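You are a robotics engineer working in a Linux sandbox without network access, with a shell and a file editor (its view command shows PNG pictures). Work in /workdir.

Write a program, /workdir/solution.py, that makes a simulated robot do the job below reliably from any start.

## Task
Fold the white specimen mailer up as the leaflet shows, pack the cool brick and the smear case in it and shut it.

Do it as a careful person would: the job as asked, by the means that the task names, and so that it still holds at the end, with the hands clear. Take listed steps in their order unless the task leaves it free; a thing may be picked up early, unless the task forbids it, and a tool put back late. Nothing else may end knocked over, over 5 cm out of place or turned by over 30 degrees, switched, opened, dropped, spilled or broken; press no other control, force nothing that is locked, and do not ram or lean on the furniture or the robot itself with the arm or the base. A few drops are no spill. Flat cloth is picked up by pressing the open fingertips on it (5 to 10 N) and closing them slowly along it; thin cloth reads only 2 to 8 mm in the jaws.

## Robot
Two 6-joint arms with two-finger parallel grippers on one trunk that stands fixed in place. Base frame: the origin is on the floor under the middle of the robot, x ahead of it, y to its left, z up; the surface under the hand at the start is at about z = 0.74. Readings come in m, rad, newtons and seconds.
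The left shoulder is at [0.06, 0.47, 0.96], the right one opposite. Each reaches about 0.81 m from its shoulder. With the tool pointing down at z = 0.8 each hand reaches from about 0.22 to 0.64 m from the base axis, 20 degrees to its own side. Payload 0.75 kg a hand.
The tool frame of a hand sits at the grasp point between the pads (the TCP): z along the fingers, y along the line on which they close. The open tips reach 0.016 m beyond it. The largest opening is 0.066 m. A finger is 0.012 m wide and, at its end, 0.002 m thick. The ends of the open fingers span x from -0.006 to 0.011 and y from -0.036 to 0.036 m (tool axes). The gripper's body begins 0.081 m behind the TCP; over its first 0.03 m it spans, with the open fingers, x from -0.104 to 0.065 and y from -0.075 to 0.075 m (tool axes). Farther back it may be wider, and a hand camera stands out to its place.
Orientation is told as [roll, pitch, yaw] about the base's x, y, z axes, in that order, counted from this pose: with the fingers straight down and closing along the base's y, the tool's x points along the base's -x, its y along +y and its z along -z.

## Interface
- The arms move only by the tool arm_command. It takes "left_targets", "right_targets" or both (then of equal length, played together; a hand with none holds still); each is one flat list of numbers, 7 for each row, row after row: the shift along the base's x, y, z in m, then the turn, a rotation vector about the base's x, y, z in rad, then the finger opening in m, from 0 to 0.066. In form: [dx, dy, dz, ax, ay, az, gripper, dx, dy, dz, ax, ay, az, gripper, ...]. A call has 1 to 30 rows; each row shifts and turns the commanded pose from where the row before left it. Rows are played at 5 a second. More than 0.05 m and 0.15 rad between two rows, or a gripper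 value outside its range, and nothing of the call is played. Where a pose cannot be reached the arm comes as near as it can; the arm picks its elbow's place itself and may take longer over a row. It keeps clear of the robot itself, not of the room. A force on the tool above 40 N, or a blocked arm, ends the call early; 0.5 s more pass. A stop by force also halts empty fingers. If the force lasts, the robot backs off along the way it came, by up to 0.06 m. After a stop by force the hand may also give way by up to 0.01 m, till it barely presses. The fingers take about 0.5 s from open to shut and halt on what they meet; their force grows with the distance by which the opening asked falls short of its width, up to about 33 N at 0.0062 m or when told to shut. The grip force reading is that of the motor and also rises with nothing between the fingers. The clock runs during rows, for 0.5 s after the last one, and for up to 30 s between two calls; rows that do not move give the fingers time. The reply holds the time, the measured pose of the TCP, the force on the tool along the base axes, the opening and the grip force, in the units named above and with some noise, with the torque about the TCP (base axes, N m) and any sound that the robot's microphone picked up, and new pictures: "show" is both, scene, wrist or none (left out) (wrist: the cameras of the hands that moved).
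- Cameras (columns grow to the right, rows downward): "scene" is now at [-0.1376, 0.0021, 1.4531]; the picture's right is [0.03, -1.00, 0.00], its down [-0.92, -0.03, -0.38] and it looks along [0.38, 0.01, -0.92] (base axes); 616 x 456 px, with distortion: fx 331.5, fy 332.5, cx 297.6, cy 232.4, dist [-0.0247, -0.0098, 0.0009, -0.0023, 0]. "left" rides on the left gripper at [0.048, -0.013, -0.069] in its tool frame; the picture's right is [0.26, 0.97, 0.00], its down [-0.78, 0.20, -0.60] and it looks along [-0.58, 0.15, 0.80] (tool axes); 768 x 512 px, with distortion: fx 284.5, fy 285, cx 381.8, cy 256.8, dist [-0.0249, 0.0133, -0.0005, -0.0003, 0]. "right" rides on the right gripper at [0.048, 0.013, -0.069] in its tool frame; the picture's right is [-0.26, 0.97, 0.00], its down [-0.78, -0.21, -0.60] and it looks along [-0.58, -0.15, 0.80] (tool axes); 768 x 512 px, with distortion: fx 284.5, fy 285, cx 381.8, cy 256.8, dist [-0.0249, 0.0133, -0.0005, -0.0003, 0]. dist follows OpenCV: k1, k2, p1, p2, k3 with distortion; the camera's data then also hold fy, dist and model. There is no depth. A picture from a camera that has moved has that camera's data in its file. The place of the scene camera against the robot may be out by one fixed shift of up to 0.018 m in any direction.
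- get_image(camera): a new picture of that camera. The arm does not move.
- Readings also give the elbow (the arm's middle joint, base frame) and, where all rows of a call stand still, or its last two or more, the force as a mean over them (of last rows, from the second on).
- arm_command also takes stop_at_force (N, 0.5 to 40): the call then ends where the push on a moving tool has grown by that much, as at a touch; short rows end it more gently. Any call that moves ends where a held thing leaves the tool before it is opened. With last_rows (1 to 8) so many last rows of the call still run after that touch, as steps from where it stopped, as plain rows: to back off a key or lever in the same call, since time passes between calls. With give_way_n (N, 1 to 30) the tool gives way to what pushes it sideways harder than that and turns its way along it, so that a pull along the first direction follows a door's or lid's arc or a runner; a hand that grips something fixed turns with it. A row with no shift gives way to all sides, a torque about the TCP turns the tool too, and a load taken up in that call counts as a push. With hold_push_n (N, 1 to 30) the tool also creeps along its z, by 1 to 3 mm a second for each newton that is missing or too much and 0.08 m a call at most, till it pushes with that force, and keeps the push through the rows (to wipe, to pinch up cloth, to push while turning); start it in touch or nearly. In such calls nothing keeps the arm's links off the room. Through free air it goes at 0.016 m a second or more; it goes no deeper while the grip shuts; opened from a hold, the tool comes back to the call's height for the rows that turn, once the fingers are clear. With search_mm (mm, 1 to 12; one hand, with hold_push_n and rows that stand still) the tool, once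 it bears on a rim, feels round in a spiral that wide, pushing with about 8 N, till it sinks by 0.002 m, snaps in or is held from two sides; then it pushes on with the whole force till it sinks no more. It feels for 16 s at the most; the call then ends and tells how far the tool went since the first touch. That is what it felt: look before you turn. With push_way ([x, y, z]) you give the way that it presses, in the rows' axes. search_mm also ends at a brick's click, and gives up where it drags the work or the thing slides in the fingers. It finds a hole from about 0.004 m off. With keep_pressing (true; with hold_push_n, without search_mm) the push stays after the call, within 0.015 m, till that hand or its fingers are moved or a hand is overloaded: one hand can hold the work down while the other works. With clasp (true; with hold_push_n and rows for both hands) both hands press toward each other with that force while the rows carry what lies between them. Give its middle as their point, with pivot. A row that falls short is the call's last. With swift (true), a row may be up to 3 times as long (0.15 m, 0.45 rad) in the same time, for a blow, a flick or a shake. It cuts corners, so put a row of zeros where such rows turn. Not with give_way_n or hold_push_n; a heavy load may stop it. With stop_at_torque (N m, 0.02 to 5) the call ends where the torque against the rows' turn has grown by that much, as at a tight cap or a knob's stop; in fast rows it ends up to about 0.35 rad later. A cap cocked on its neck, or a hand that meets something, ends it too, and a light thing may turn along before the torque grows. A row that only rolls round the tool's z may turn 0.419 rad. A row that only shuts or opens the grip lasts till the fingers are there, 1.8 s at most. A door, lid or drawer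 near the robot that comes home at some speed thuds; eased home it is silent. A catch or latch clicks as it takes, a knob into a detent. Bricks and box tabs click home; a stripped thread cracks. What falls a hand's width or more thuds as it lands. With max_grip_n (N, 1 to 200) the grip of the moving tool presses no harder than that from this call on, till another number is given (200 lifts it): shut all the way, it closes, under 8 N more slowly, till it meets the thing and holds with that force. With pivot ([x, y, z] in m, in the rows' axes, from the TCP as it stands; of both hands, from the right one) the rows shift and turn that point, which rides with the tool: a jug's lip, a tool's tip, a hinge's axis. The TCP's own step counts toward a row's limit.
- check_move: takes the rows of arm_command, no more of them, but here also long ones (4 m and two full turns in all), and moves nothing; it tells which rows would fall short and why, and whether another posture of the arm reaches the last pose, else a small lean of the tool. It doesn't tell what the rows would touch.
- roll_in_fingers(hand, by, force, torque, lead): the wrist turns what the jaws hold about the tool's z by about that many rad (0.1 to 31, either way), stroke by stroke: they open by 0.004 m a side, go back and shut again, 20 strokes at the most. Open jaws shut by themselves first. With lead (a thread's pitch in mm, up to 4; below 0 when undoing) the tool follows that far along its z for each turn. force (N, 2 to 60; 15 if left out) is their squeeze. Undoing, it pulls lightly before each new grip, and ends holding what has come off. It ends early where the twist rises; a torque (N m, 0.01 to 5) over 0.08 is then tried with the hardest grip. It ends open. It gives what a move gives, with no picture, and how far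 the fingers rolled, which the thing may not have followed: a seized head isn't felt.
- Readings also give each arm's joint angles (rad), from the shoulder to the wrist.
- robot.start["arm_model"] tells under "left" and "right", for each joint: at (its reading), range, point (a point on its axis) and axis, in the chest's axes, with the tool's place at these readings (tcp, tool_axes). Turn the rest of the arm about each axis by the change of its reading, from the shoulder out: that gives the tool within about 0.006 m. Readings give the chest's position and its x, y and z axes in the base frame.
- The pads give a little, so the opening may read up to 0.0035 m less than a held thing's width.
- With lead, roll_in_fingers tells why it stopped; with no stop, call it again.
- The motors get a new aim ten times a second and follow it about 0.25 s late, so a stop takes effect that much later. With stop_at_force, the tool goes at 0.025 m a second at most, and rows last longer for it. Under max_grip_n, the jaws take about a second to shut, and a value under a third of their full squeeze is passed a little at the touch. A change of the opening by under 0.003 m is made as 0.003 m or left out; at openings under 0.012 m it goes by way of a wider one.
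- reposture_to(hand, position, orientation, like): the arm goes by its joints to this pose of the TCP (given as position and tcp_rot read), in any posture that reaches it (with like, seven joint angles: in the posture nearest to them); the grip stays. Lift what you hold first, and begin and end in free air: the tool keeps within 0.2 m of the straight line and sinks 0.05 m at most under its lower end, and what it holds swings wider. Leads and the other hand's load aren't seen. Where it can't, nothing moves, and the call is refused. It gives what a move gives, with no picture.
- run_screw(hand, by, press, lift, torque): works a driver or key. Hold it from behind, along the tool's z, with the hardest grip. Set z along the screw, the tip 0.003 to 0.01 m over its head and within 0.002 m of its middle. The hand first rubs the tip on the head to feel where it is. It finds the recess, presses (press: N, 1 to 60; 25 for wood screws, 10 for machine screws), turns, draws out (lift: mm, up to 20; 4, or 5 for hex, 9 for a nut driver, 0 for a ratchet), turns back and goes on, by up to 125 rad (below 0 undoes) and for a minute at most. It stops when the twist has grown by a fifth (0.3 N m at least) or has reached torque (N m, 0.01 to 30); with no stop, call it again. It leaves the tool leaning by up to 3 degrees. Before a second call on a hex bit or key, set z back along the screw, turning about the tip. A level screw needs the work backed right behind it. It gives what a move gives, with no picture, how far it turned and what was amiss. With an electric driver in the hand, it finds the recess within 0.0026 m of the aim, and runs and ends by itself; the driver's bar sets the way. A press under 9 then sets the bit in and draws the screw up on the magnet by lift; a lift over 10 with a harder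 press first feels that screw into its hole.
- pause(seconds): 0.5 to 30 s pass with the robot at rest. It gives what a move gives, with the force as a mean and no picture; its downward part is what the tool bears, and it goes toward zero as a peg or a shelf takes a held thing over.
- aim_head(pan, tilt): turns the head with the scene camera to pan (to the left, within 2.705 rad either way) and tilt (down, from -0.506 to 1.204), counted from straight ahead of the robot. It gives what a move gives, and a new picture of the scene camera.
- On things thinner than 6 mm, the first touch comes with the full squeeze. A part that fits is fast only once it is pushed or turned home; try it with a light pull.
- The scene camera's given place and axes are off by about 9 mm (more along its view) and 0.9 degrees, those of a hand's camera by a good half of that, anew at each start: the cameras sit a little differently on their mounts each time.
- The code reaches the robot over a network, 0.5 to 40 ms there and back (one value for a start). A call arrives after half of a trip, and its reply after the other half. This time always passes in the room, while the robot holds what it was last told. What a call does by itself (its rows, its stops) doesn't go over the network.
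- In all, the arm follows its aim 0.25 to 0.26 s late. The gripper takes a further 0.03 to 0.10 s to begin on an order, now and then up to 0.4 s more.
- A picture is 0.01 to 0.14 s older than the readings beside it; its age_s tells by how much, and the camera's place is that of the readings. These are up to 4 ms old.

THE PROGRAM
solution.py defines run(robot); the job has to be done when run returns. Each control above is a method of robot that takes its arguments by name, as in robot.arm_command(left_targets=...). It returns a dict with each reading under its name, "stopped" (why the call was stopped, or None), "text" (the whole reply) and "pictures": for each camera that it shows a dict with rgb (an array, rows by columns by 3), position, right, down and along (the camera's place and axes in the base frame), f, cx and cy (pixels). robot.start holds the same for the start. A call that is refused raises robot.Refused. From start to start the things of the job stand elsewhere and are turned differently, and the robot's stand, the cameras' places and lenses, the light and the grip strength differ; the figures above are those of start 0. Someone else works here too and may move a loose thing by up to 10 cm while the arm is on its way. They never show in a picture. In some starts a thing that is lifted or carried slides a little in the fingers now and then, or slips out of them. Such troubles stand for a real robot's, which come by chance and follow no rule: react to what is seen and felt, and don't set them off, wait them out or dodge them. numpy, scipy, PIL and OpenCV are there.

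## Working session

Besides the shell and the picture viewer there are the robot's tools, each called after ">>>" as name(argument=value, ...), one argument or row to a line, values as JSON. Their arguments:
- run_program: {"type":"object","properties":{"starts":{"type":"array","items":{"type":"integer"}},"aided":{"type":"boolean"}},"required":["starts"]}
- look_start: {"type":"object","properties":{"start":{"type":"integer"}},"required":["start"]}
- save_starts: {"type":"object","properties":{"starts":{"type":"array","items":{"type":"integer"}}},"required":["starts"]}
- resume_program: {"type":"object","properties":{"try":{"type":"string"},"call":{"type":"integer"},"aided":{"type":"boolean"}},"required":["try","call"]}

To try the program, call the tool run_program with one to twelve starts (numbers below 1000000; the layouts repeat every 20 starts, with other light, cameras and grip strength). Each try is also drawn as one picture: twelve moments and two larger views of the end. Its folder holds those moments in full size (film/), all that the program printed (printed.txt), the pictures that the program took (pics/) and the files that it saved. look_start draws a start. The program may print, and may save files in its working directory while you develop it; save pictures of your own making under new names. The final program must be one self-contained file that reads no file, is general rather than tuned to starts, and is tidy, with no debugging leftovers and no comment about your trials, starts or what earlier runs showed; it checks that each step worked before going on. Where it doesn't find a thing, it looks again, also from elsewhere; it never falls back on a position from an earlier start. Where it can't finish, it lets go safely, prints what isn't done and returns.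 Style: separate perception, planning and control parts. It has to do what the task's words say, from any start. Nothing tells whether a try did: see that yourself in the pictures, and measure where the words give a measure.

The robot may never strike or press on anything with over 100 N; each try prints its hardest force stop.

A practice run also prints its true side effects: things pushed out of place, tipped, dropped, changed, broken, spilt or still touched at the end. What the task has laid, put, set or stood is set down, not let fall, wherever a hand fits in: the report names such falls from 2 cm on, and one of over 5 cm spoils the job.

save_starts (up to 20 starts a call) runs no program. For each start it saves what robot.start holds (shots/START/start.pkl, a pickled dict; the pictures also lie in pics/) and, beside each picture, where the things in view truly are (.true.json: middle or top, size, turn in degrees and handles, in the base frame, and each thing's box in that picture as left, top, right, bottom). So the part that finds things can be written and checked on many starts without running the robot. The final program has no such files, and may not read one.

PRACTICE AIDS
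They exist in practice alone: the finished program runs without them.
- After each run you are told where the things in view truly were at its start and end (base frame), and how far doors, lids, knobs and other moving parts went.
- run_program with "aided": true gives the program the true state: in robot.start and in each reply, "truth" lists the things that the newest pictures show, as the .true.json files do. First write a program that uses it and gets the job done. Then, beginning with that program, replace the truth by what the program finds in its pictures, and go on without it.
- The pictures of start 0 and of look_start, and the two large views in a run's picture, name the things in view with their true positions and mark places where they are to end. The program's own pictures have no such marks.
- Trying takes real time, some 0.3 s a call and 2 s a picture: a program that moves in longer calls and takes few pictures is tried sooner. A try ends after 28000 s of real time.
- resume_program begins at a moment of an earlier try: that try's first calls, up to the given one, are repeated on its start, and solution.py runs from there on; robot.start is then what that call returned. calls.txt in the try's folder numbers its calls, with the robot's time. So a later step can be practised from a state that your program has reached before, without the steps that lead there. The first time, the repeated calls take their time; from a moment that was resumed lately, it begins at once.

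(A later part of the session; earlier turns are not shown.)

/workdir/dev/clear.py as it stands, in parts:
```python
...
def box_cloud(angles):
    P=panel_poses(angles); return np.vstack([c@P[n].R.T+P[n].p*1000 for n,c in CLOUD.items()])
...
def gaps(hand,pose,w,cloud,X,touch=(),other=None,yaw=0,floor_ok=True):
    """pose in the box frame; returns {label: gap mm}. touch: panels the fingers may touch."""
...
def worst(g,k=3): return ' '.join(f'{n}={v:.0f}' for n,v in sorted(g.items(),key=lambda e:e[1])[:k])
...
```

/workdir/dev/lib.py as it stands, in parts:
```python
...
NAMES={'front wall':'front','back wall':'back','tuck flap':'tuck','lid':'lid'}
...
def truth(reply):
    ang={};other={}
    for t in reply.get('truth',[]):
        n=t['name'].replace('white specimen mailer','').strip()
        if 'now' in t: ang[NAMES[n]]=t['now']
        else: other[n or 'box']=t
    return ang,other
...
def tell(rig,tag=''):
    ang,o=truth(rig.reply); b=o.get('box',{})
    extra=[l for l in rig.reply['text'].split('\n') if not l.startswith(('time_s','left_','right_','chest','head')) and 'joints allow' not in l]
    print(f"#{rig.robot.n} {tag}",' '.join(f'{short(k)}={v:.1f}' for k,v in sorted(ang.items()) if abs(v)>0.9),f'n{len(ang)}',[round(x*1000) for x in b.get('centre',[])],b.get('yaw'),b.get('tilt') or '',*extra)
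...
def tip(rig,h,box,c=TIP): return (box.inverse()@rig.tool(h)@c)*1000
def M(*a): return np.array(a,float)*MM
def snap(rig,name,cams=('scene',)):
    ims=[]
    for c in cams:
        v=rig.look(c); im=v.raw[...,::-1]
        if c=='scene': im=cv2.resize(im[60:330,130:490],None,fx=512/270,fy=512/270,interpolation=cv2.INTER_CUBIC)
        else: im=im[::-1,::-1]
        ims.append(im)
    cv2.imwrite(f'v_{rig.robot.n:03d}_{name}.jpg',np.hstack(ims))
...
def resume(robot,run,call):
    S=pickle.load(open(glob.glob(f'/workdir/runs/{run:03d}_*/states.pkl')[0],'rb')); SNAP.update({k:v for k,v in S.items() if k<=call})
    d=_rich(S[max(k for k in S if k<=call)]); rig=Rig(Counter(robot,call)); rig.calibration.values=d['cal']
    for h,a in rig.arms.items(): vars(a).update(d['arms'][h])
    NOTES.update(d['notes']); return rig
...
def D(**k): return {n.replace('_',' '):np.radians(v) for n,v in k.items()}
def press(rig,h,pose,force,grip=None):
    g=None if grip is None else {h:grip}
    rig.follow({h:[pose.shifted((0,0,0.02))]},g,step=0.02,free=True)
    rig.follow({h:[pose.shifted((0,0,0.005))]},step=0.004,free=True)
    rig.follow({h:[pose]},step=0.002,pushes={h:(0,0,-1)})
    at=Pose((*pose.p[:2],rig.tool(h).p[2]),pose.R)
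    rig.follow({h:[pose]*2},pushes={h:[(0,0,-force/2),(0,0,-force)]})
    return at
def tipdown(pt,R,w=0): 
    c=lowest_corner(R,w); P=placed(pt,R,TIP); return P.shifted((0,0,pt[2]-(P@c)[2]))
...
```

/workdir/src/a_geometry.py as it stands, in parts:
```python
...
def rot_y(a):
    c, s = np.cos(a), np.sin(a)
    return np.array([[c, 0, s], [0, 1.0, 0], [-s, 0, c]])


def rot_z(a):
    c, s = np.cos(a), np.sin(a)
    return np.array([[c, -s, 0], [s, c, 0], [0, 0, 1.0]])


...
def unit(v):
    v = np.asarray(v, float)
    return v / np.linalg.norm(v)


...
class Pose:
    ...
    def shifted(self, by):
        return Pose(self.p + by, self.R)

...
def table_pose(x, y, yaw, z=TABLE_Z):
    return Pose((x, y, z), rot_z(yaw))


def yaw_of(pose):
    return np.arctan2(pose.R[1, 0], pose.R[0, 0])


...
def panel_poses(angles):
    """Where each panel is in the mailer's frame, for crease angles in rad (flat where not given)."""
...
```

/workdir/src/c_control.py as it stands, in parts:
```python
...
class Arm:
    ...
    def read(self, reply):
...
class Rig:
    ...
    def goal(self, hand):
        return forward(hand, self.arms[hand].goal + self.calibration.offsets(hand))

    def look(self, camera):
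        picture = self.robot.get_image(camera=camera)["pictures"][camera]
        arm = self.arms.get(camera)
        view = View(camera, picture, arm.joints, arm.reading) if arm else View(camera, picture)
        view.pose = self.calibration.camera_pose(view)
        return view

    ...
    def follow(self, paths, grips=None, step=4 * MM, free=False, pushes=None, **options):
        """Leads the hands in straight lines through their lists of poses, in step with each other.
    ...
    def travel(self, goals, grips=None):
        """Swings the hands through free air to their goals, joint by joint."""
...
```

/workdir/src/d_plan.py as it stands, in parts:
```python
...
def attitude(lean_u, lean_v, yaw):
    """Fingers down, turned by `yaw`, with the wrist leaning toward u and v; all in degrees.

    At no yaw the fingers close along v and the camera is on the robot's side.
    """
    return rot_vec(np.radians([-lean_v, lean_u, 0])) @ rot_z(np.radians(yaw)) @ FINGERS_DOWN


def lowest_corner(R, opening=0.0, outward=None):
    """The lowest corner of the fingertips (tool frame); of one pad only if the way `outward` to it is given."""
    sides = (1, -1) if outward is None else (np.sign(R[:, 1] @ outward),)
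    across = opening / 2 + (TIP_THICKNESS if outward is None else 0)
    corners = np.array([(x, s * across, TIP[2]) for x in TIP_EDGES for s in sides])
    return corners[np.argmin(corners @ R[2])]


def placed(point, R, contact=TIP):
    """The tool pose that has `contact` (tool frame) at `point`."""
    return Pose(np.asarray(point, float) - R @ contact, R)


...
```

>>> resume_program(
  try="runs/033_start12",
  call=112,
  aided=true,
)

```text
start 12: the program ran to its end; ended at 206 s after 5 calls; force stops 0; side effects: post box left inner is still touched; picture: runs/034_start12/film.png
truly, at the start (base frame, m): white specimen mailer middle [0.336, 0.004, 0.741], turned -88.0 degrees; cool brick middle [0.305, 0.377, 0.748], turned -115.0 degrees; white specimen mailer inside top [0.34, 0.004, 0.743], turned -88.0 degrees; smear case middle [0.434, -0.285, 0.748], turned 118.0 degrees; white specimen mailer left inner wall middle [0.328, 0.195, 0.741], turned to 0.0 degrees (shut 90.0, open 0.0); white specimen mailer left wall top middle [0.329, 0.164, 0.741], turned to 0.0 degrees (shut 90.0, open 0.0); white specimen mailer left outer wall middle [0.331, 0.131, 0.741], turned to -0.0 degrees (shut 90.0, open 0.0); white specimen mailer left back ear middle [0.415, 0.127, 0.741], turned to 0.0 degrees (shut 90.0, open 0.0); white specimen mailer left front ear middle [0.247, 0.12, 0.741], turned to -0.0 degrees (shut 90.0, open 0.0); white specimen mailer left lid wing middle [0.502, 0.119, 0.741], turned to 0.0 degrees (shut 90.0, open 0.0); white specimen mailer right front ear middle [0.257, -0.119, 0.741], turned to -0.0 degrees (shut 90.0, open 0.0); white specimen mailer back wall middle [0.421, 0.007, 0.741], turned to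 -0.0 degrees (shut 90.0, open 0.0); white specimen mailer right outer wall middle [0.341, -0.123, 0.741], turned to -0.0 degrees (shut 90.0, open 0.0); white specimen mailer front wall middle [0.251, 0.0, 0.741], turned to 0.0 degrees (shut 90.0, open 0.0); white specimen mailer right wall top middle [0.342, -0.156, 0.741], turned to 0.0 degrees (shut 90.0, open 0.0); white specimen mailer right inner wall middle [0.344, -0.188, 0.741], turned to 0.0 degrees (shut 90.0, open 0.0)
truly, at the end (base frame, m): white specimen mailer middle [0.326, 0.01, 0.742], turned -91.0 degrees; cool brick middle [0.305, 0.377, 0.748], turned -115.0 degrees; white specimen mailer inside top [0.33, 0.01, 0.743], turned -91.0 degrees; smear case middle [0.434, -0.285, 0.748], turned 118.0 degrees; white specimen mailer left inner wall middle [0.329, 0.202, 0.741], turned to 0.4 degrees (shut 90.0, open 0.0); white specimen mailer left wall top middle [0.328, 0.17, 0.741], turned to -0.3 degrees (shut 90.0, open 0.0); white specimen mailer left outer wall middle [0.328, 0.138, 0.742], turned to -0.0 degrees (shut 90.0, open 0.0); white specimen mailer left back ear middle [0.392, 0.129, 0.768], turned to -1.3 degrees (shut 90.0, open 0.0); white specimen mailer right lid wing middle [0.392, -0.099, 0.853], turned to 0.5 degrees (shut 90.0, open 0.0); white specimen mailer left front ear middle [0.243, 0.131, 0.742], turned to 0.0 degrees (shut 90.0, open 0.0); white specimen mailer left lid wing middle [0.395, 0.118, 0.853], turned to -0.0 degrees (shut 90.0, open 0.0); white specimen mailer tuck flap middle [0.389, 0.01, 0.933], turned to -0.0 degrees (shut 90.0, open 0.0); white specimen mailer lid middle [0.394, 0.009, 0.853], turned to 18.0 degrees (shut 90.0, open 0.0); white specimen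 mailer right back ear middle [0.389, -0.11, 0.768], turned to -1.3 degrees (shut 90.0, open 0.0); white specimen mailer back wall middle [0.39, 0.01, 0.77], turned to 75.6 degrees (shut 90.0, open 0.0); white specimen mailer front wall middle [0.241, 0.011, 0.742], turned to 0.5 degrees (shut 90.0, open 0.0)
truly, parts that move: white specimen mailer left inner wall turns from 90 (shut) to 0 (open) degrees: 0 at the start, 0 to 0.4 on the way, 0.4 at the end; white specimen mailer left wall top turns from 90 (shut) to 0 (open) degrees: 0 at the start, -0.3 to 0 on the way, -0.3 at the end; white specimen mailer left outer wall turns from 90 (shut) to 0 (open) degrees: -0 at the start, -0.1 to 0.1 on the way, -0 at the end; white specimen mailer left back ear turns from 90 (shut) to 0 (open) degrees: 0 at the start, -7.1 to 0.1 on the way, -1.3 at the end; white specimen mailer left front ear turns from 90 (shut) to 0 (open) degrees: -0 at the start, -0 to -0 on the way, 0 at the end; white specimen mailer left lid wing turns from 90 (shut) to 0 (open) degrees: 0 at the start, 0 to 0 on the way, -0 at the end; white specimen mailer right front ear turns from 90 (shut) to 0 (open) degrees: -0 at the start, -0 to -0 on the way, 0 at the end; white specimen mailer back wall turns from 90 (shut) to 0 (open) degrees: -0 at the start, -0 to 75.6 on the way, 75.6 at the end
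#113 x [  45.81 -103.38  147.16] [ 5.3  3.4 -1.7] back=75.2 LBE=-1.3 lid=18.0 RBE=-1.3 n12 [326, 10, 742] -91.0 
#114 x [  42.96 -132.87  192.32] [ 1.7  2.2 -2.7] back=75.6 LBE=-1.3 lid=18.0 RBE=-1.3 n12 [326, 10, 742] -91.0 
#115 free [  42.96 -132.87  192.32] [ 1.7  2.2 -2.7] back=75.6 LBE=-1.3 lid=18.0 RBE=-1.3 n12 [326, 10, 742] -91.0 
#117 free [  42.92 -132.8   193.2 ] [ 2.2  2.8 -3.1] back=75.6 LBE=-1.3 lid=18.0 RBE=-1.3 n12 [326, 10, 742] -91.0 
[('', None), ('', None), (' inside', None), ('', None), (' left inner wall', 0.4), (' left wall top', -0.3), (' left outer wall', -0.0), (' left back ear', -1.3), (' right lid wing', 0.5), (' left front ear', 0.0), (' left lid wing', -0.0), (' tuck flap', -0.0), (' lid', 18.0), (' right back ear', -1.3), (' back wall', 75.6), (' front wall', 0.5)]
```

```bash
cd /workdir; cat >> dev/lib.py <<'EOF'
def TB(rig,look=True):
    """true box pose, refined from panel pivots"""
    if look: rig.look('scene')
    a,o=truth(rig.reply); b=o['box']; yaw=np.radians(b['yaw']+90); src=[(0,0)]; dst=[b['centre'][:2]]
    for t in rig.reply['truth']:
        n=NAMES.get(t['name'].replace('white specimen mailer','').strip())
        if n and PANELS[n].parent=='base': src.append(PANELS[n].pivot[:2]); dst.append(t['pivot'][:2])
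    src=np.array(src,float); dst=np.array(dst)
    f=lambda x: np.r_[((src@rot_z(x[2])[:2,:2].T+x[:2]-dst)/0.0003).ravel(),(x[2]-yaw)/0.005]
    x=least_squares(f,[*b['centre'][:2],yaw]).x
    return table_pose(x[0]+0.0015,x[1],x[2],0.7404)
EOF
cat > /tmp/t.py <<'EOF'
exec(open('/workdir/dev/lib.py').read()); exec(open('/workdir/dev/clear.py').read())
X=0.41; W=0.026
H=tipdown(M(-30,22,2.8),attitude(-6,25,90))
for th in (0,20,40,60,80):
    A=D(back=86,lid=18,front=th); P=panel_poses(A)['front']; cl=box_cloud(A)
    R0=attitude(-15,-20,90); C=lowest_corner(R0,W,(-1,0,0))
    R=placed(P@M(-114.7,-28,0),R0,C)
    print(th,worst(gaps('left',H,0,cl,X,('base',),('right',R,26)),4),'|',worst(gaps('right',R,26,cl,X,(),('left',H,0)),4))
EOF
python /tmp/t.py
cat > solution.py <<'EOF'
exec(open('/workdir/dev/lib.py').read())
def run(robot):
    rig=resume(robot,34,117); B=TB(rig); NOTES['B']=lambda:B; print(B.p,np.degrees(yaw_of(B)))
    def st(t,h,c=TIP): tell(rig,f"{t} {tip(rig,h,B,c)} {rig.arms[h].force}")
    H=tipdown(M(-30,22,2.8),attitude(-6,25,90))
    rig.follow({'left':[rig.goal('left').shifted((0,0,0.04))],'right':[rig.goal('right').shifted((-0.02,-0.1,0))]},step=0.02,free=True)
    rig.follow({'left':[(B@H).shifted((0,0,0.04))]},{'left':0},step=0.02,free=True)
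    press(rig,'left',B@H,14); st('hold','left')
    G=table_pose(0.41,0.0,0,B.p[2])
    rig.follow({'left':[G@H]},step=0.005,pushes={'left':(4,0,-14)}); B=TB(rig); st('dragged','left'); print(B.p,np.degrees(yaw_of(B)))
    rig.follow({'left':[rig.goal('left').shifted((0,0,0.01))]},step=0.005,free=True)
    W=0.026; R0=attitude(-15,-20,90); C=lowest_corner(R0,W,(-1,0,0))
    def R(out,th=0): return B@placed(panel_poses(D(front=th))['front']@M(-114.7-out,-28,0),R0,C)
    rig.travel({'right':R(6).shifted((0,-0.03,0.07))},{'right':W})
    press(rig,'left',B@H,22); st('hold','left')
    press(rig,'right',R(6),3); st('down','right',C)
    P=13
    def push(th): return B.R@rot_y(np.radians(th))@unit((1,0.2,0))*P
    rig.follow({'right':[R(0)]*2,'left':[B@H]},step=0.002,pushes={'right':push(0)+(0,0,-3),'left':-0.5*push(0)+(0,0,-22)}); st('in','right',C)
    for th in (3,6,10,15,20,25,30,40,50,60):
        rig.follow({'right':[R(0,th)]},step=0.003,pushes={'right':push(th)}); st(th,'right',C)
    snap(rig,'up',('scene','right'))
EOF
```

```text
0 body/hand=6 body/lid=7 f+/front=16 cam/hand=16 | f+/front=-1 body/platform=-0 lump/hand=2 f-/front=4
20 body/lid=7 wrist/hand=12 f+/front=16 cam/hand=20 | f+/front=-1 body/platform=7 f-/front=8 lump/hand=15
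40 wrist/hand=2 body/lid=7 cam/hand=15 f+/front=16 | f+/front=-0 lump/hand=4 f-/hand=12 f-/front=13
60 wrist/hand=2 body/lid=7 cam/hand=8 f+/front=10 | f+/front=-0 f-/hand=3 lump/hand=5 f-/front=18
80 f+/front=-6 wrist/hand=2 body/lid=7 cam/hand=7 | f+/front=-0 f-/hand=4 lump/hand=5 f+/hand=22
```

>>> resume_program(
  try="runs/034_start12",
  call=117,
  aided=true,
)

```text
start 12: the program ran to its end; ended at 244 s after 32 calls; force stops 0; side effects: post box is still touched; picture: runs/035_start12/film.png
truly, at the start (base frame, m): white specimen mailer middle [0.336, 0.004, 0.741], turned -88.0 degrees; cool brick middle [0.305, 0.377, 0.748], turned -115.0 degrees; white specimen mailer inside top [0.34, 0.004, 0.743], turned -88.0 degrees; smear case middle [0.434, -0.285, 0.748], turned 118.0 degrees; white specimen mailer left inner wall middle [0.328, 0.195, 0.741], turned to 0.0 degrees (shut 90.0, open 0.0); white specimen mailer left wall top middle [0.329, 0.164, 0.741], turned to 0.0 degrees (shut 90.0, open 0.0); white specimen mailer left outer wall middle [0.331, 0.131, 0.741], turned to -0.0 degrees (shut 90.0, open 0.0); white specimen mailer left back ear middle [0.415, 0.127, 0.741], turned to 0.0 degrees (shut 90.0, open 0.0); white specimen mailer left front ear middle [0.247, 0.12, 0.741], turned to -0.0 degrees (shut 90.0, open 0.0); white specimen mailer left lid wing middle [0.502, 0.119, 0.741], turned to 0.0 degrees (shut 90.0, open 0.0); white specimen mailer right front ear middle [0.257, -0.119, 0.741], turned to -0.0 degrees (shut 90.0, open 0.0); white specimen mailer back wall middle [0.421, 0.007, 0.741], turned to -0.0 degrees (shut 90.0, open 0.0); white specimen mailer right outer wall middle [0.341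, -0.123, 0.741], turned to -0.0 degrees (shut 90.0, open 0.0); white specimen mailer front wall middle [0.251, 0.0, 0.741], turned to 0.0 degrees (shut 90.0, open 0.0); white specimen mailer right wall top middle [0.342, -0.156, 0.741], turned to 0.0 degrees (shut 90.0, open 0.0); white specimen mailer right inner wall middle [0.344, -0.188, 0.741], turned to 0.0 degrees (shut 90.0, open 0.0)
truly, at the end (base frame, m): white specimen mailer middle [0.401, 0.003, 0.741], turned -90.0 degrees; cool brick middle [0.305, 0.377, 0.748], turned -115.0 degrees; white specimen mailer inside top [0.405, 0.003, 0.743], turned -90.0 degrees; smear case middle [0.434, -0.285, 0.748], turned 118.0 degrees; white specimen mailer front wall middle [0.315, 0.003, 0.742], turned to 0.1 degrees (shut 90.0, open 0.0); white specimen mailer right front ear middle [0.317, -0.117, 0.742], turned to 0.0 degrees (shut 90.0, open 0.0); white specimen mailer left front ear middle [0.316, 0.123, 0.742], turned to 0.0 degrees (shut 90.0, open 0.0); white specimen mailer left outer wall middle [0.4, 0.131, 0.742], turned to 0.1 degrees (shut 90.0, open 0.0); white specimen mailer back wall middle [0.465, 0.003, 0.77], turned to 74.1 degrees (shut 90.0, open 0.0); white specimen mailer right outer wall middle [0.401, -0.124, 0.742], turned to 0.1 degrees (shut 90.0, open 0.0); white specimen mailer left wall top middle [0.4, 0.163, 0.742], turned to -0.1 degrees (shut 90.0, open 0.0); white specimen mailer left back ear middle [0.465, 0.123, 0.768], turned to -1.3 degrees (shut 90.0, open 0.0); white specimen mailer right wall top middle [0.401, -0.157, 0.742], turned to 0.0 degrees (shut 90.0, open 0.0); white specimen mailer lid middle [0.471, 0.003, 0.852], turned to 18.0 degrees (shut 90.0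, open 0.0); white specimen mailer right back ear middle [0.465, -0.117, 0.768], turned to -1.3 degrees (shut 90.0, open 0.0); white specimen mailer right lid wing middle [0.471, -0.105, 0.853], turned to 0.5 degrees (shut 90.0, open 0.0)
truly, parts that move: white specimen mailer left inner wall turns from 90 (shut) to 0 (open) degrees: 0 at the start, 0 to 0.4 on the way, 0.1 at the end; white specimen mailer left wall top turns from 90 (shut) to 0 (open) degrees: 0 at the start, -0.3 to 0 on the way, -0.1 at the end; white specimen mailer left outer wall turns from 90 (shut) to 0 (open) degrees: -0 at the start, -0 to 0.1 on the way, 0.1 at the end; white specimen mailer left back ear turns from 90 (shut) to 0 (open) degrees: 0 at the start, -1.3 to 0 on the way, -1.3 at the end; white specimen mailer left front ear turns from 90 (shut) to 0 (open) degrees: -0 at the start, -0 to -0 on the way, 0 at the end; white specimen mailer left lid wing turns from 90 (shut) to 0 (open) degrees: 0 at the start, 0 to 0 on the way, -0 at the end; white specimen mailer right front ear turns from 90 (shut) to 0 (open) degrees: -0 at the start, -0 to -0 on the way, 0 at the end; white specimen mailer back wall turns from 90 (shut) to 0 (open) degrees: -0 at the start, -0 to 75.6 on the way, 74.1 at the end
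[0.33 0.01 0.74] -0.5593936205934671
#124 hold [-29.72  22.35   5.61] [ 4.2 -6.3 17.3] back=75.5 LBE=-1.3 lid=18.0 n12 [323, 14, 741] -90.0 
#126 dragged [-25.55  19.61   5.57] [-9.4  4.7 21.9] back=74.1 LBE=-1.3 lid=18.0 RBE=-1.3 n12 [396, -2, 741] -90.0 
[ 0.4  -0.    0.74] -0.3022025275257335
#132 hold [-29.78  24.11   5.58] [ 4.  -5.9 26.1] back=74.1 LBE=-1.3 lid=18.0 n12 [401, 1, 741] -91.0 
#136 down [-121.69  -28.76    0.92] [-3.7 -8.6 11.1] back=74.1 LBE=-1.3 lid=18.0 n12 [401, 2, 741] -91.0 
#137 in [-107.11  -29.43    0.97] [-14.1  -5.4   6.4] back=74.1 LBE=-1.3 lid=18.0 n12 [401, 3, 741] -90.0 
#138 3 [-106.98  -29.01    3.27] [-11.6   1.   -4.1] back=74.1 front=2.0 LBE=-1.3 lid=18.0 n12 [401, 3, 741] -90.0 
#139 6 [-106.75  -29.1     4.18] [-13.    1.8  -5. ] back=74.1 front=3.2 LBE=-1.3 lid=18.0 n12 [401, 3, 741] -90.0 
#140 10 [-106.8   -29.34    8.84] [-10.6   2.8  -5.6] back=74.1 front=7.9 LBE=-1.3 lid=18.0 n12 [401, 3, 741] -90.0 
#141 15 [-106.59  -29.38   11.4 ] [-9.8  1.3 -5.7] back=74.1 front=10.3 LBE=-1.3 lid=18.0 n12 [401, 3, 741] -90.0 
#142 20 [-68.12 -47.54  21.15] [ 0.1 -1.3 -2.7] back=74.1 LBE=-1.3 lid=18.0 RBE=-1.3 n12 [401, 3, 741] -90.0 
#143 25 [-73.34 -44.98  23.36] [ 0.6  0.5 -3.1] back=74.1 LBE=-1.3 lid=18.0 RBE=-1.3 n12 [401, 3, 741] -90.0 
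#144 30 [-73.05 -45.14  26.47] [-0.1  1.3 -3.3] back=74.1 LBE=-1.3 lid=18.0 RBE=-1.3 n12 [401, 3, 741] -90.0 
#145 40 [-71.78 -45.22  32.87] [-0.9  1.  -3.5] back=74.1 LBE=-1.3 lid=18.0 RBE=-1.3 n12 [401, 3, 741] -90.0 
#146 50 [-72.57 -45.72  36.06] [ 0.   0.6 -3.3] back=74.1 LBE=-1.3 lid=18.0 RBE=-1.3 n12 [401, 3, 741] -90.0 
#147 60 [-72.56 -45.75  39.53] [ 0.5  0.  -3. ] back=74.1 LBE=-1.3 lid=18.0 RBE=-1.3 n12 [401, 3, 741] -90.0
```

```bash
cd /workdir; ls; ls runs | tail -5; wc -l src/* dev/*.py; cat solution.py
```

```text
dev
pics
runs
shots
solution.py
src
start0
031_start12
032_start12
033_start12
034_start12
035_start12
  236 src/a_geometry.py
  232 src/b_perception.py
  209 src/c_control.py
   43 src/d_plan.py
   27 src/e_job.py
   20 dev/base0.py
   14 dev/cam0.py
   64 dev/clear.py
   67 dev/fit0.py
   16 dev/kin0.py
   33 dev/kin1.py
  114 dev/lib.py
   12 dev/sheet.py
 1087 total
exec(open('/workdir/dev/lib.py').read())
def run(robot):
    rig=resume(robot,34,117); B=TB(rig); NOTES['B']=lambda:B; print(B.p,np.degrees(yaw_of(B)))
    def st(t,h,c=TIP): tell(rig,f"{t} {tip(rig,h,B,c)} {rig.arms[h].force}")
    H=tipdown(M(-30,22,2.8),attitude(-6,25,90))
    rig.follow({'left':[rig.goal('left').shifted((0,0,0.04))],'right':[rig.goal('right').shifted((-0.02,-0.1,0))]},step=0.02,free=True)
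    rig.follow({'left':[(B@H).shifted((0,0,0.04))]},{'left':0},step=0.02,free=True)
    press(rig,'left',B@H,14); st('hold','left')
    G=table_pose(0.41,0.0,0,B.p[2])
    rig.follow({'left':[G@H]},step=0.005,pushes={'left':(4,0,-14)}); B=TB(rig); st('dragged','left'); print(B.p,np.degrees(yaw_of(B)))
    rig.follow({'left':[rig.goal('left').shifted((0,0,0.01))]},step=0.005,free=True)
    W=0.026; R0=attitude(-15,-20,90); C=lowest_corner(R0,W,(-1,0,0))
    def R(out,th=0): return B@placed(panel_poses(D(front=th))['front']@M(-114.7-out,-28,0),R0,C)
    rig.travel({'right':R(6).shifted((0,-0.03,0.07))},{'right':W})
    press(rig,'left',B@H,22); st('hold','left')
    press(rig,'right',R(6),3); st('down','right',C)
    P=13
    def push(th): return B.R@rot_y(np.radians(th))@unit((1,0.2,0))*P
    rig.follow({'right':[R(0)]*2,'left':[B@H]},step=0.002,pushes={'right':push(0)+(0,0,-3),'left':-0.5*push(0)+(0,0,-22)}); st('in','right',C)
    for th in (3,6,10,15,20,25,30,40,50,60):
        rig.follow({'right':[R(0,th)]},step=0.003,pushes={'right':push(th)}); st(th,'right',C)
    snap(rig,'up',('scene','right'))
```

```bash
cd /workdir; cat src/a_geometry.py src/c_control.py
```

```text
"""Folds the specimen mailer, packs the cool brick and the smear case, and shuts the lid."""
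import cv2
import numpy as np
from scipy.optimize import least_squares
from scipy.spatial.transform import Rotation

# ======================================================================================
# Geometry: frames, the arms, the hands and the mailer
# ======================================================================================

MM = 0.001
HANDS = ("left", "right")
SIDE = {"left": 1, "right": -1}
OTHER = {"left": "right", "right": "left"}
TABLE_Z = 0.74
OPEN = 0.066
TIP = np.array([3.5 * MM, 0, 16.5 * MM])
TIP_EDGES, TIP_THICKNESS = (-2 * MM, 9 * MM), 1.5 * MM


class Unfinished(Exception):
    """A step of the job could not be done."""


def rot_x(a):
    c, s = np.cos(a), np.sin(a)
    return np.array([[1.0, 0, 0], [0, c, -s], [0, s, c]])


def rot_y(a):
    c, s = np.cos(a), np.sin(a)
    return np.array([[c, 0, s], [0, 1.0, 0], [-s, 0, c]])


def rot_z(a):
    c, s = np.cos(a), np.sin(a)
    return np.array([[c, -s, 0], [s, c, 0], [0, 0, 1.0]])


def rot_vec(v):
    return cv2.Rodrigues(np.asarray(v, float))[0]


def vec_rot(matrix):
    return Rotation.from_matrix(matrix).as_rotvec()


def unit(v):
    v = np.asarray(v, float)
    return v / np.linalg.norm(v)


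def wrap(angle):
    return (angle + np.pi) % (2 * np.pi) - np.pi


class Pose:
    """A rigid placement: rotation matrix R and position p."""

    def __init__(self, p=(0, 0, 0), R=None):
        self.p = np.array(p, float)
        self.R = np.eye(3) if R is None else np.array(R, float)

    def __matmul__(self, other):
        if isinstance(other, Pose):
            return Pose(self.p + self.R @ other.p, self.R @ other.R)
        return np.asarray(other, float) @ self.R.T + self.p

    def inverse(self):
        return Pose(-self.R.T @ self.p, self.R.T)

    def shifted(self, by):
        return Pose(self.p + by, self.R)

    def toward(self, other, share):
        turn = vec_rot(other.R @ self.R.T)
        return Pose(self.p + share * (other.p - self.p), rot_vec(share * turn) @ self.R)

    def gap(self, other):
        """Distance and angle to another pose."""
        return np.linalg.norm(other.p - self.p), np.linalg.norm(vec_rot(other.R @ self.R.T))


def nudge(six):
    """The small pose change given by a rotation vector and a shift."""
    return Pose(six[3:6], rot_vec(six[:3]))


def table_pose(x, y, yaw, z=TABLE_Z):
    return Pose((x, y, z), rot_z(yaw))


def yaw_of(pose):
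    return np.arctan2(pose.R[1, 0], pose.R[0, 0])


# ---- the arms ----

FINGERS_DOWN = np.diag([-1.0, 1.0, -1.0])
UPPER_ARM, FOREARM, WRIST_TO_TCP = np.array([0.05955, 0, 0.3]), 0.3, 0.2
JOINT_RANGE = np.array([[-3.054, 3.054], [-1.815, 1.221], [0.035, 3.106],
                        [-3.054, 3.054], [-1.832, 2.199], [-3.054, 3.054]])


def shoulder(hand):
    return np.array([0.06, 0.47 * SIDE[hand], 0.96])


def arm_chain(hand, q):
    """Tool pose, and a point on each joint's axis with that axis, at joint angles q."""
    s = -SIDE[hand]
    waist = rot_z(s * q[0])
    upper = waist @ rot_y(q[1])
    fore = upper @ rot_y(q[2])
    rolled = fore @ rot_z(s * q[3])
    tool = rolled @ rot_y(q[4]) @ rot_z(s * q[5])
    root = shoulder(hand)
    elbow = root + upper @ UPPER_ARM
    wrist = elbow + FOREARM * fore[:, 2]
    points = np.array([root, root, elbow, wrist, wrist, wrist])
    axes = np.array([(0, 0, s), waist[:, 1], waist[:, 1], s * fore[:, 2], rolled[:, 1], s * tool[:, 2]])
    return Pose(wrist + WRIST_TO_TCP * tool[:, 2], tool), points, axes


def forward(hand, q):
    return arm_chain(hand, q)[0]


def inverse(hand, pose, like=None):
    """Elbow-up joint angles for a tool pose, with the wrist posture nearest to `like`; None if too far."""
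    s = -SIDE[hand]
    wrist = pose.p - WRIST_TO_TCP * pose.R[:, 2] - shoulder(hand)
    upper, bend = np.linalg.norm(UPPER_ARM), np.arctan2(UPPER_ARM[0], UPPER_ARM[2])
    cosine = (wrist @ wrist - upper ** 2 - FOREARM ** 2) / (2 * upper * FOREARM)
    if abs(cosine) > 1:
        return None
    heading, elbow = np.arctan2(wrist[1], wrist[0]), np.arccos(cosine)
    lift = (np.arctan2(np.hypot(wrist[0], wrist[1]), wrist[2]) - bend
            - np.arctan2(FOREARM * np.sin(elbow), upper + FOREARM * cosine))
    rest = (rot_z(heading) @ rot_y(lift + elbow + bend)).T @ pose.R
    roll, pitch = np.arctan2(rest[1, 2], rest[0, 2]), np.arccos(np.clip(rest[2, 2], -1, 1))
    spin = np.arctan2(rest[2, 1], -rest[2, 0])
    plain = np.array([s * heading, lift, elbow + bend, s * roll, pitch, s * spin])
    if like is None:
        return plain
    flipped = np.r_[plain[:3], wrap(plain[3] + np.pi), -pitch, wrap(plain[5] + np.pi)]
    return min(plain, flipped, key=lambda q: np.abs(q - like).sum())


def joint_margin(q):
    return min((q - JOINT_RANGE[:, 0]).min(), (JOINT_RANGE[:, 1] - q).min())


def weight_torques(hand, q):
    """Rough torque of the arm's own weight about each joint."""
    tool, points, axes = arm_chain(hand, q)
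    lumps = ((0.8, (points[1] + points[2]) / 2, 1), (0.9, (points[2] + points[4]) / 2, 2),
             (0.9, (points[4] + tool.p) / 2, 5))
    torques = np.zeros(6)
    for mass, centre, last in lumps:
        arm = centre - points[:last + 1]
        torques[:last + 1] += 9.8 * mass * (arm[:, 0] * axes[:last + 1, 1] - arm[:, 1] * axes[:last + 1, 0])
    return torques


def jacobian(hand, q, point=(0, 0, 0)):
    """Speed of a point of the tool (three rows) and turn of the tool (three rows) for each joint."""
    tool, points, axes = arm_chain(hand, q)
    return np.vstack([np.cross(axes, tool @ point - points).T, axes.T])


# ---- the mailer: u runs from the front wall to the lid, v to the left, w up ----

CARD = 2.8 * MM
BASE_U, BASE_V = 56.5 * MM, 98.2 * MM
EAR_V, TOP_V, INNER_V, INNER_END = 94.8 * MM, 156.4 * MM, 163.1 * MM, 220.4 * MM
LID_U, TUCK_U, TUCK_END, WING_V = 114.4 * MM, 224.4 * MM, 276.9 * MM, 87.2 * MM


class Panel:
    """One flat piece of the blank: its outline (mm), and the crease that joins it to its parent."""

    def __init__(self, parent, pivot, axis, outline):
        self.parent = parent
        self.pivot = np.array([pivot[0], pivot[1], CARD / 2])
        self.axis = np.array([axis[0], axis[1], 0.0])
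        points = np.array(outline, float) * MM
        ahead = np.roll(points, -1, 0)
        anticlockwise = (points[:, 0] * ahead[:, 1] - points[:, 1] * ahead[:, 0]).sum() > 0
        self.outline = points if anticlockwise else points[::-1]


def blank_panels():
    def both_sides(half):
        return half + [(u, -v) for u, v in half[::-1]]

    def both_ends(half):
        return half + [(-u, v) for u, v in half[::-1]]

    ear = [(59.5, 94.8), (59.5, 144.3), (63.5, 148.2), (96.7, 148.2), (110.8, 123.1), (112.6, 94.8)]
    wing = [(117.2, 87.2), (118.8, 96), (122.6, 104), (129, 112), (137.8, 120), (149.6, 128.4),
            (163.7, 136.6), (200.9, 136.6), (218.4, 87.2)]
    panels = {
        "base": Panel(None, (0, 0), (1, 0), both_sides([(-56.5, 98.2), (56.5, 98.2)])),
        "front": Panel("base", (-BASE_U, 0), (0, 1), both_sides(
            [(-104.2, 3), (-107.5, 8.3), (-114.7, 11), (-114.7, 96.3), (-56.5, 96.3)])),
        "back": Panel("base", (BASE_U, 0), (0, -1), both_sides([(56.5, 96.3), (114.4, 96.3)])),
        "lid": Panel("back", (LID_U, 0), (0, -1), both_sides([(114.4, 88.3), (224.4, 88.3)])),
        "tuck": Panel("lid", (TUCK_U, 0), (0, -1), both_sides(
            [(224.4, 82.7), (255, 82.7), (263.5, 81), (270.5, 76.3), (275.2, 69.3), (276.9, 61)])),
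    }
    for side, s in SIDE.items():
        def add(name, parent, v, outline):
            panels[f"{side} {name}"] = Panel(parent, (0, s * v), (s, 0), [(a, s * b) for a, b in outline])

        add("front ear", "front", EAR_V, [(-u, v) for u, v in ear])
        add("back ear", "back", EAR_V, ear)
        add("wing", "lid", WING_V, wing)
        add("outer", "base", BASE_V, both_ends([(58, 98.2), (58, 156.4)]))
        add("top", f"{side} outer", TOP_V, both_ends([(54, 156.4), (54, 163.1)]))
        add("inner", f"{side} top", INNER_V, both_ends([(54, 163.1), (50.8, 220.4)]))
    return panels


PANELS = blank_panels()
CREASES = [name for name in PANELS if name != "base"]


def panel_poses(angles):
    """Where each panel is in the mailer's frame, for crease angles in rad (flat where not given)."""
    poses = {"base": Pose()}
    for name in CREASES:
        panel = PANELS[name]
        turn = rot_vec(panel.axis * angles.get(name, 0.0))
        poses[name] = poses[panel.parent] @ Pose(panel.pivot - turn @ panel.pivot, turn)
    return poses


# ======================================================================================
# Control
# ======================================================================================

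MOVING_JOINTS = [0, 1, 3, 4, 5, 6]


class Arm:
    """One soft arm: where it is, what it was last told, and how far its joints trail their command."""

    SAG = np.array([0, 2.6, 2.0, 0, 3.0, 0]) * 1e-3            # rad for each N m of weight
    DRAG = np.array([2.5, 3.2, 4.0, 2.6, 3.6, 3.2]) * 1e-3     # rad, against the joint's motion
    STIFFNESS = np.array([60.0, 260, 210, 30, 60, 10])         # N m for each rad
    GIVE = 0.2                                                 # share of the strain that the joints really move
    DRAG_BY_LOAD = np.array([0, 1.4, 1.05, 0, 0, 0]) * 1e-3

    def __init__(self, hand, reply):
        self.hand = hand
        self.read(reply)
        self.aim = self.reading
        self.grip = OPEN
        self.sense = np.zeros(6)
        self.restart()

    def read(self, reply):
        def value(name):
            return np.array(reply[f"{self.hand}_{name}"], float)

        self.reading = Pose(value("position"), Rotation.from_euler("xyz", value("tcp_rot")).as_matrix() @ FINGERS_DOWN)
        coarse = value("joint angles")[MOVING_JOINTS]
        off = forward(self.hand, coarse)
        error = np.r_[(self.reading.p - off.p) / 0.1e-3, vec_rot(self.reading.R @ off.R.T) / 0.5e-3]
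        slopes = jacobian(self.hand, coarse) / np.array([0.1e-3] * 3 + [0.5e-3] * 3)[:, None]
        self.joints = coarse + np.linalg.solve(slopes.T @ slopes + np.eye(6) / 1.5e-3 ** 2, slopes.T @ error)
        self.width, self.force = float(value("width")), value("contact_force")

    def lead(self, q, sense):
        """How far the command must be ahead of joint angles q that are moving in that sense."""
        load = weight_torques(self.hand, q)
        return -self.SAG * load + (self.DRAG + self.DRAG_BY_LOAD * np.abs(load)) * sense

    def commands(self, joint_path, pushes):
        """The aims that make the joints follow the path while the fingertips push with the given forces."""
        aims = []
        self.travel = np.zeros(6)
        for q, push in zip(joint_path, pushes):
            strain = jacobian(self.hand, q, TIP)[:3].T @ push / self.STIFFNESS
            moved = q + self.GIVE * strain - self.turning_point
            going = (np.abs(moved) > 1.2e-3) | (moved * self.sense > 0)
            sense = np.where(going, np.sign(moved), self.sense)
            self.travel = np.where(sense == self.sense, self.travel, 0) + np.abs(moved) * going
            self.turning_point, self.sense = self.turning_point + moved * going, sense
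            aims.append(forward(self.hand, q + self.lead(q, self.sense) + strain))
            self.goal, self.push = q, np.array(push, float)
        return aims

    def restart(self):
        """Plans the next move from where the arm is, not from where it was sent."""
        self.goal, self.turning_point, self.push = self.joints, self.joints, np.zeros(3)

    def learn(self):
        """After a move through free air, corrects the record of the command by where the arm came to rest."""
        told = inverse(self.hand, self.aim, self.joints)
        implied = self.joints + self.lead(self.joints, self.sense)
        if told is None or abs(self.joints[4]) < 0.15:
            self.aim = self.aim.toward(forward(self.hand, implied), 0.5)
        else:
            missed = implied - told
            trust = np.where((self.travel > 6e-3) | (np.abs(missed) > 0.012), 0.85, 0.4)
            self.aim = forward(self.hand, told + trust * missed)
        self.restart()


class Rig:
    """The robot's two arms and its cameras, in true coordinates."""

    def __init__(self, robot):
        self.robot = robot
        self.reply = robot.start
        self.calibration = Calibration()
        self.arms = {hand: Arm(hand, robot.start) for hand in HANDS}
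        self.sounds = ""

    def take(self, reply):
        self.reply = reply
        for arm in self.arms.values():
            arm.read(reply)

    def joints(self, hand):
        return self.arms[hand].joints + self.calibration.offsets(hand)

    def tool(self, hand):
        return forward(hand, self.joints(hand))

    def goal(self, hand):
        return forward(hand, self.arms[hand].goal + self.calibration.offsets(hand))

    def look(self, camera):
        picture = self.robot.get_image(camera=camera)["pictures"][camera]
        arm = self.arms.get(camera)
        view = View(camera, picture, arm.joints, arm.reading) if arm else View(camera, picture)
        view.pose = self.calibration.camera_pose(view)
        return view

    def solve_path(self, hand, poses):
        path, q = [], self.joints(hand)
        for pose in poses:
            q = inverse(hand, pose, q)
            if q is None or joint_margin(q - self.calibration.offsets(hand)) < 0.02:
                raise Unfinished(f"the {hand} hand cannot reach {np.round(pose.p, 3)}")
            path.append(q)
        return path

    def play(self, joint_paths, grips=None, free=True, pushes=None, **options):
        """Plays paths of true joint angles, one entry a row; `grips` holds an opening or one for each row."""
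        count = max(len(path) for path in joint_paths.values())
        rows = {}
        for hand, path in joint_paths.items():
            arm = self.arms[hand]
            path = [q - self.calibration.offsets(hand) for q in path]
            grip = np.atleast_1d((grips or {}).get(hand, arm.grip))
            aims = arm.commands(path, np.broadcast_to((pushes or {}).get(hand, np.zeros(3)), (len(path), 3)))
            rows[hand] = [(aims[min(k, len(aims) - 1)], grip[min(k, len(grip) - 1)]) for k in range(count)]
        rows = self.within_limits(rows)
        for first in range(0, len(next(iter(rows.values()))), 30):
            if not self.send({hand: part[first:first + 30] for hand, part in rows.items()}, options):
                return False
        if free is not False:
            for hand in (joint_paths if free is True else free):
                self.arms[hand].learn()
        return True

    def within_limits(self, rows):
        """Splits rows that are too long for the robot."""
        split = {hand: [] for hand in rows}
        before = {hand: self.arms[hand].aim for hand in rows}
        for step in zip(*rows.values()):
            step = dict(zip(rows, step))
            parts = max(int(np.max(np.divide(before[hand].gap(aim), (0.048, 0.145)))) + 1
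                        for hand, (aim, _) in step.items())
            for hand, (aim, grip) in step.items():
                split[hand] += [(before[hand].toward(aim, (k + 1) / parts), grip) for k in range(parts)]
                before[hand] = aim
        return split

    def send(self, rows, options):
        targets = {}
        for hand, part in rows.items():
            arm, flat = self.arms[hand], []
            for aim, grip in part:
                arm.grip = float(np.clip(grip, 0, OPEN))
                flat += [*(aim.p - arm.aim.p), *vec_rot(aim.R @ arm.aim.R.T), arm.grip]
                arm.aim = aim
            targets[f"{hand}_targets"] = [float(x) for x in flat]
        self.take(self.robot.arm_command(show="none", **targets, **options))
        text = self.reply["text"]
        for hand in rows:
            if self.reply["stopped"] or f"{hand} hand out of reach" in text:
                self.arms[hand].aim, self.arms[hand].sense = self.arms[hand].reading, np.zeros(6)
                self.arms[hand].restart()
        return not self.reply["stopped"] and "out of reach" not in text

    def follow(self, paths, grips=None, step=4 * MM, free=False, pushes=None, **options):
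        """Leads the hands in straight lines through their lists of poses, in step with each other.

        `grips` and `pushes` hold one value for a hand, or one for each of its poses.
        """
        count = max(len(path) for path in paths.values())

        def padded(values):
            return list(values) + [values[-1]] * (count - len(values))

        knots = {hand: [(self.goal(hand), self.arms[hand].grip, self.arms[hand].push)] + list(zip(
            padded(path), padded(np.atleast_1d((grips or {}).get(hand, self.arms[hand].grip))),
            padded(np.reshape((pushes or {}).get(hand, np.zeros(3)), (-1, 3))))) for hand, path in paths.items()}
        dense = {hand: [] for hand in paths}
        for k in range(count):
            parts = max(int(np.max(np.divide(own[k][0].gap(own[k + 1][0]), (step, min(0.13, 9 * step))))) + 1
                        for own in knots.values())
            for hand, own in knots.items():
                (pose, grip, push), (next_pose, next_grip, next_push) = own[k:k + 2]
                dense[hand] += [(pose.toward(next_pose, s), grip + s * (next_grip - grip), push + s * (next_push - push))
                                for s in np.arange(1, parts + 1) / parts]
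        return self.play({hand: self.solve_path(hand, [row[0] for row in rows]) for hand, rows in dense.items()},
                         {hand: [row[1] for row in rows] for hand, rows in dense.items()}, free,
                         {hand: [row[2] for row in rows] for hand, rows in dense.items()}, **options)

    def travel(self, goals, grips=None):
        """Swings the hands through free air to their goals, joint by joint."""
        ends = {hand: self.solve_path(hand, [goal])[0] for hand, goal in goals.items()}
        starts = {hand: self.joints(hand) for hand in goals}
        count = 3 + int(max(np.max(np.abs(ends[hand] - starts[hand]) / (0.05, 0.06, 0.08, 0.12, 0.1, 0.12))
                            for hand in goals))
        shares = np.sin(np.linspace(0, np.pi / 2, count + 1)[1:]) * 0.4 + np.linspace(0, 1, count + 1)[1:] * 0.6
        return self.play({hand: [starts[hand] + s * (ends[hand] - starts[hand]) for s in shares] for hand in goals},
                         grips)

    def settle(self, goals, tolerance=1.2 * MM, tries=3):
        """Creeps the last millimetres to the goals in free air."""
        for _ in range(tries):
            off = {hand: goal for hand, goal in goals.items() if self.tool(hand).gap(goal)[0] > tolerance}
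            if not off:
                break
            self.follow({hand: [goal] for hand, goal in off.items()}, step=2 * MM, free=True)

    def grip(self, openings, rows=3, **options):
        self.send({hand: [(self.arms[hand].aim, width)] * rows for hand, width in openings.items()}, options)
```

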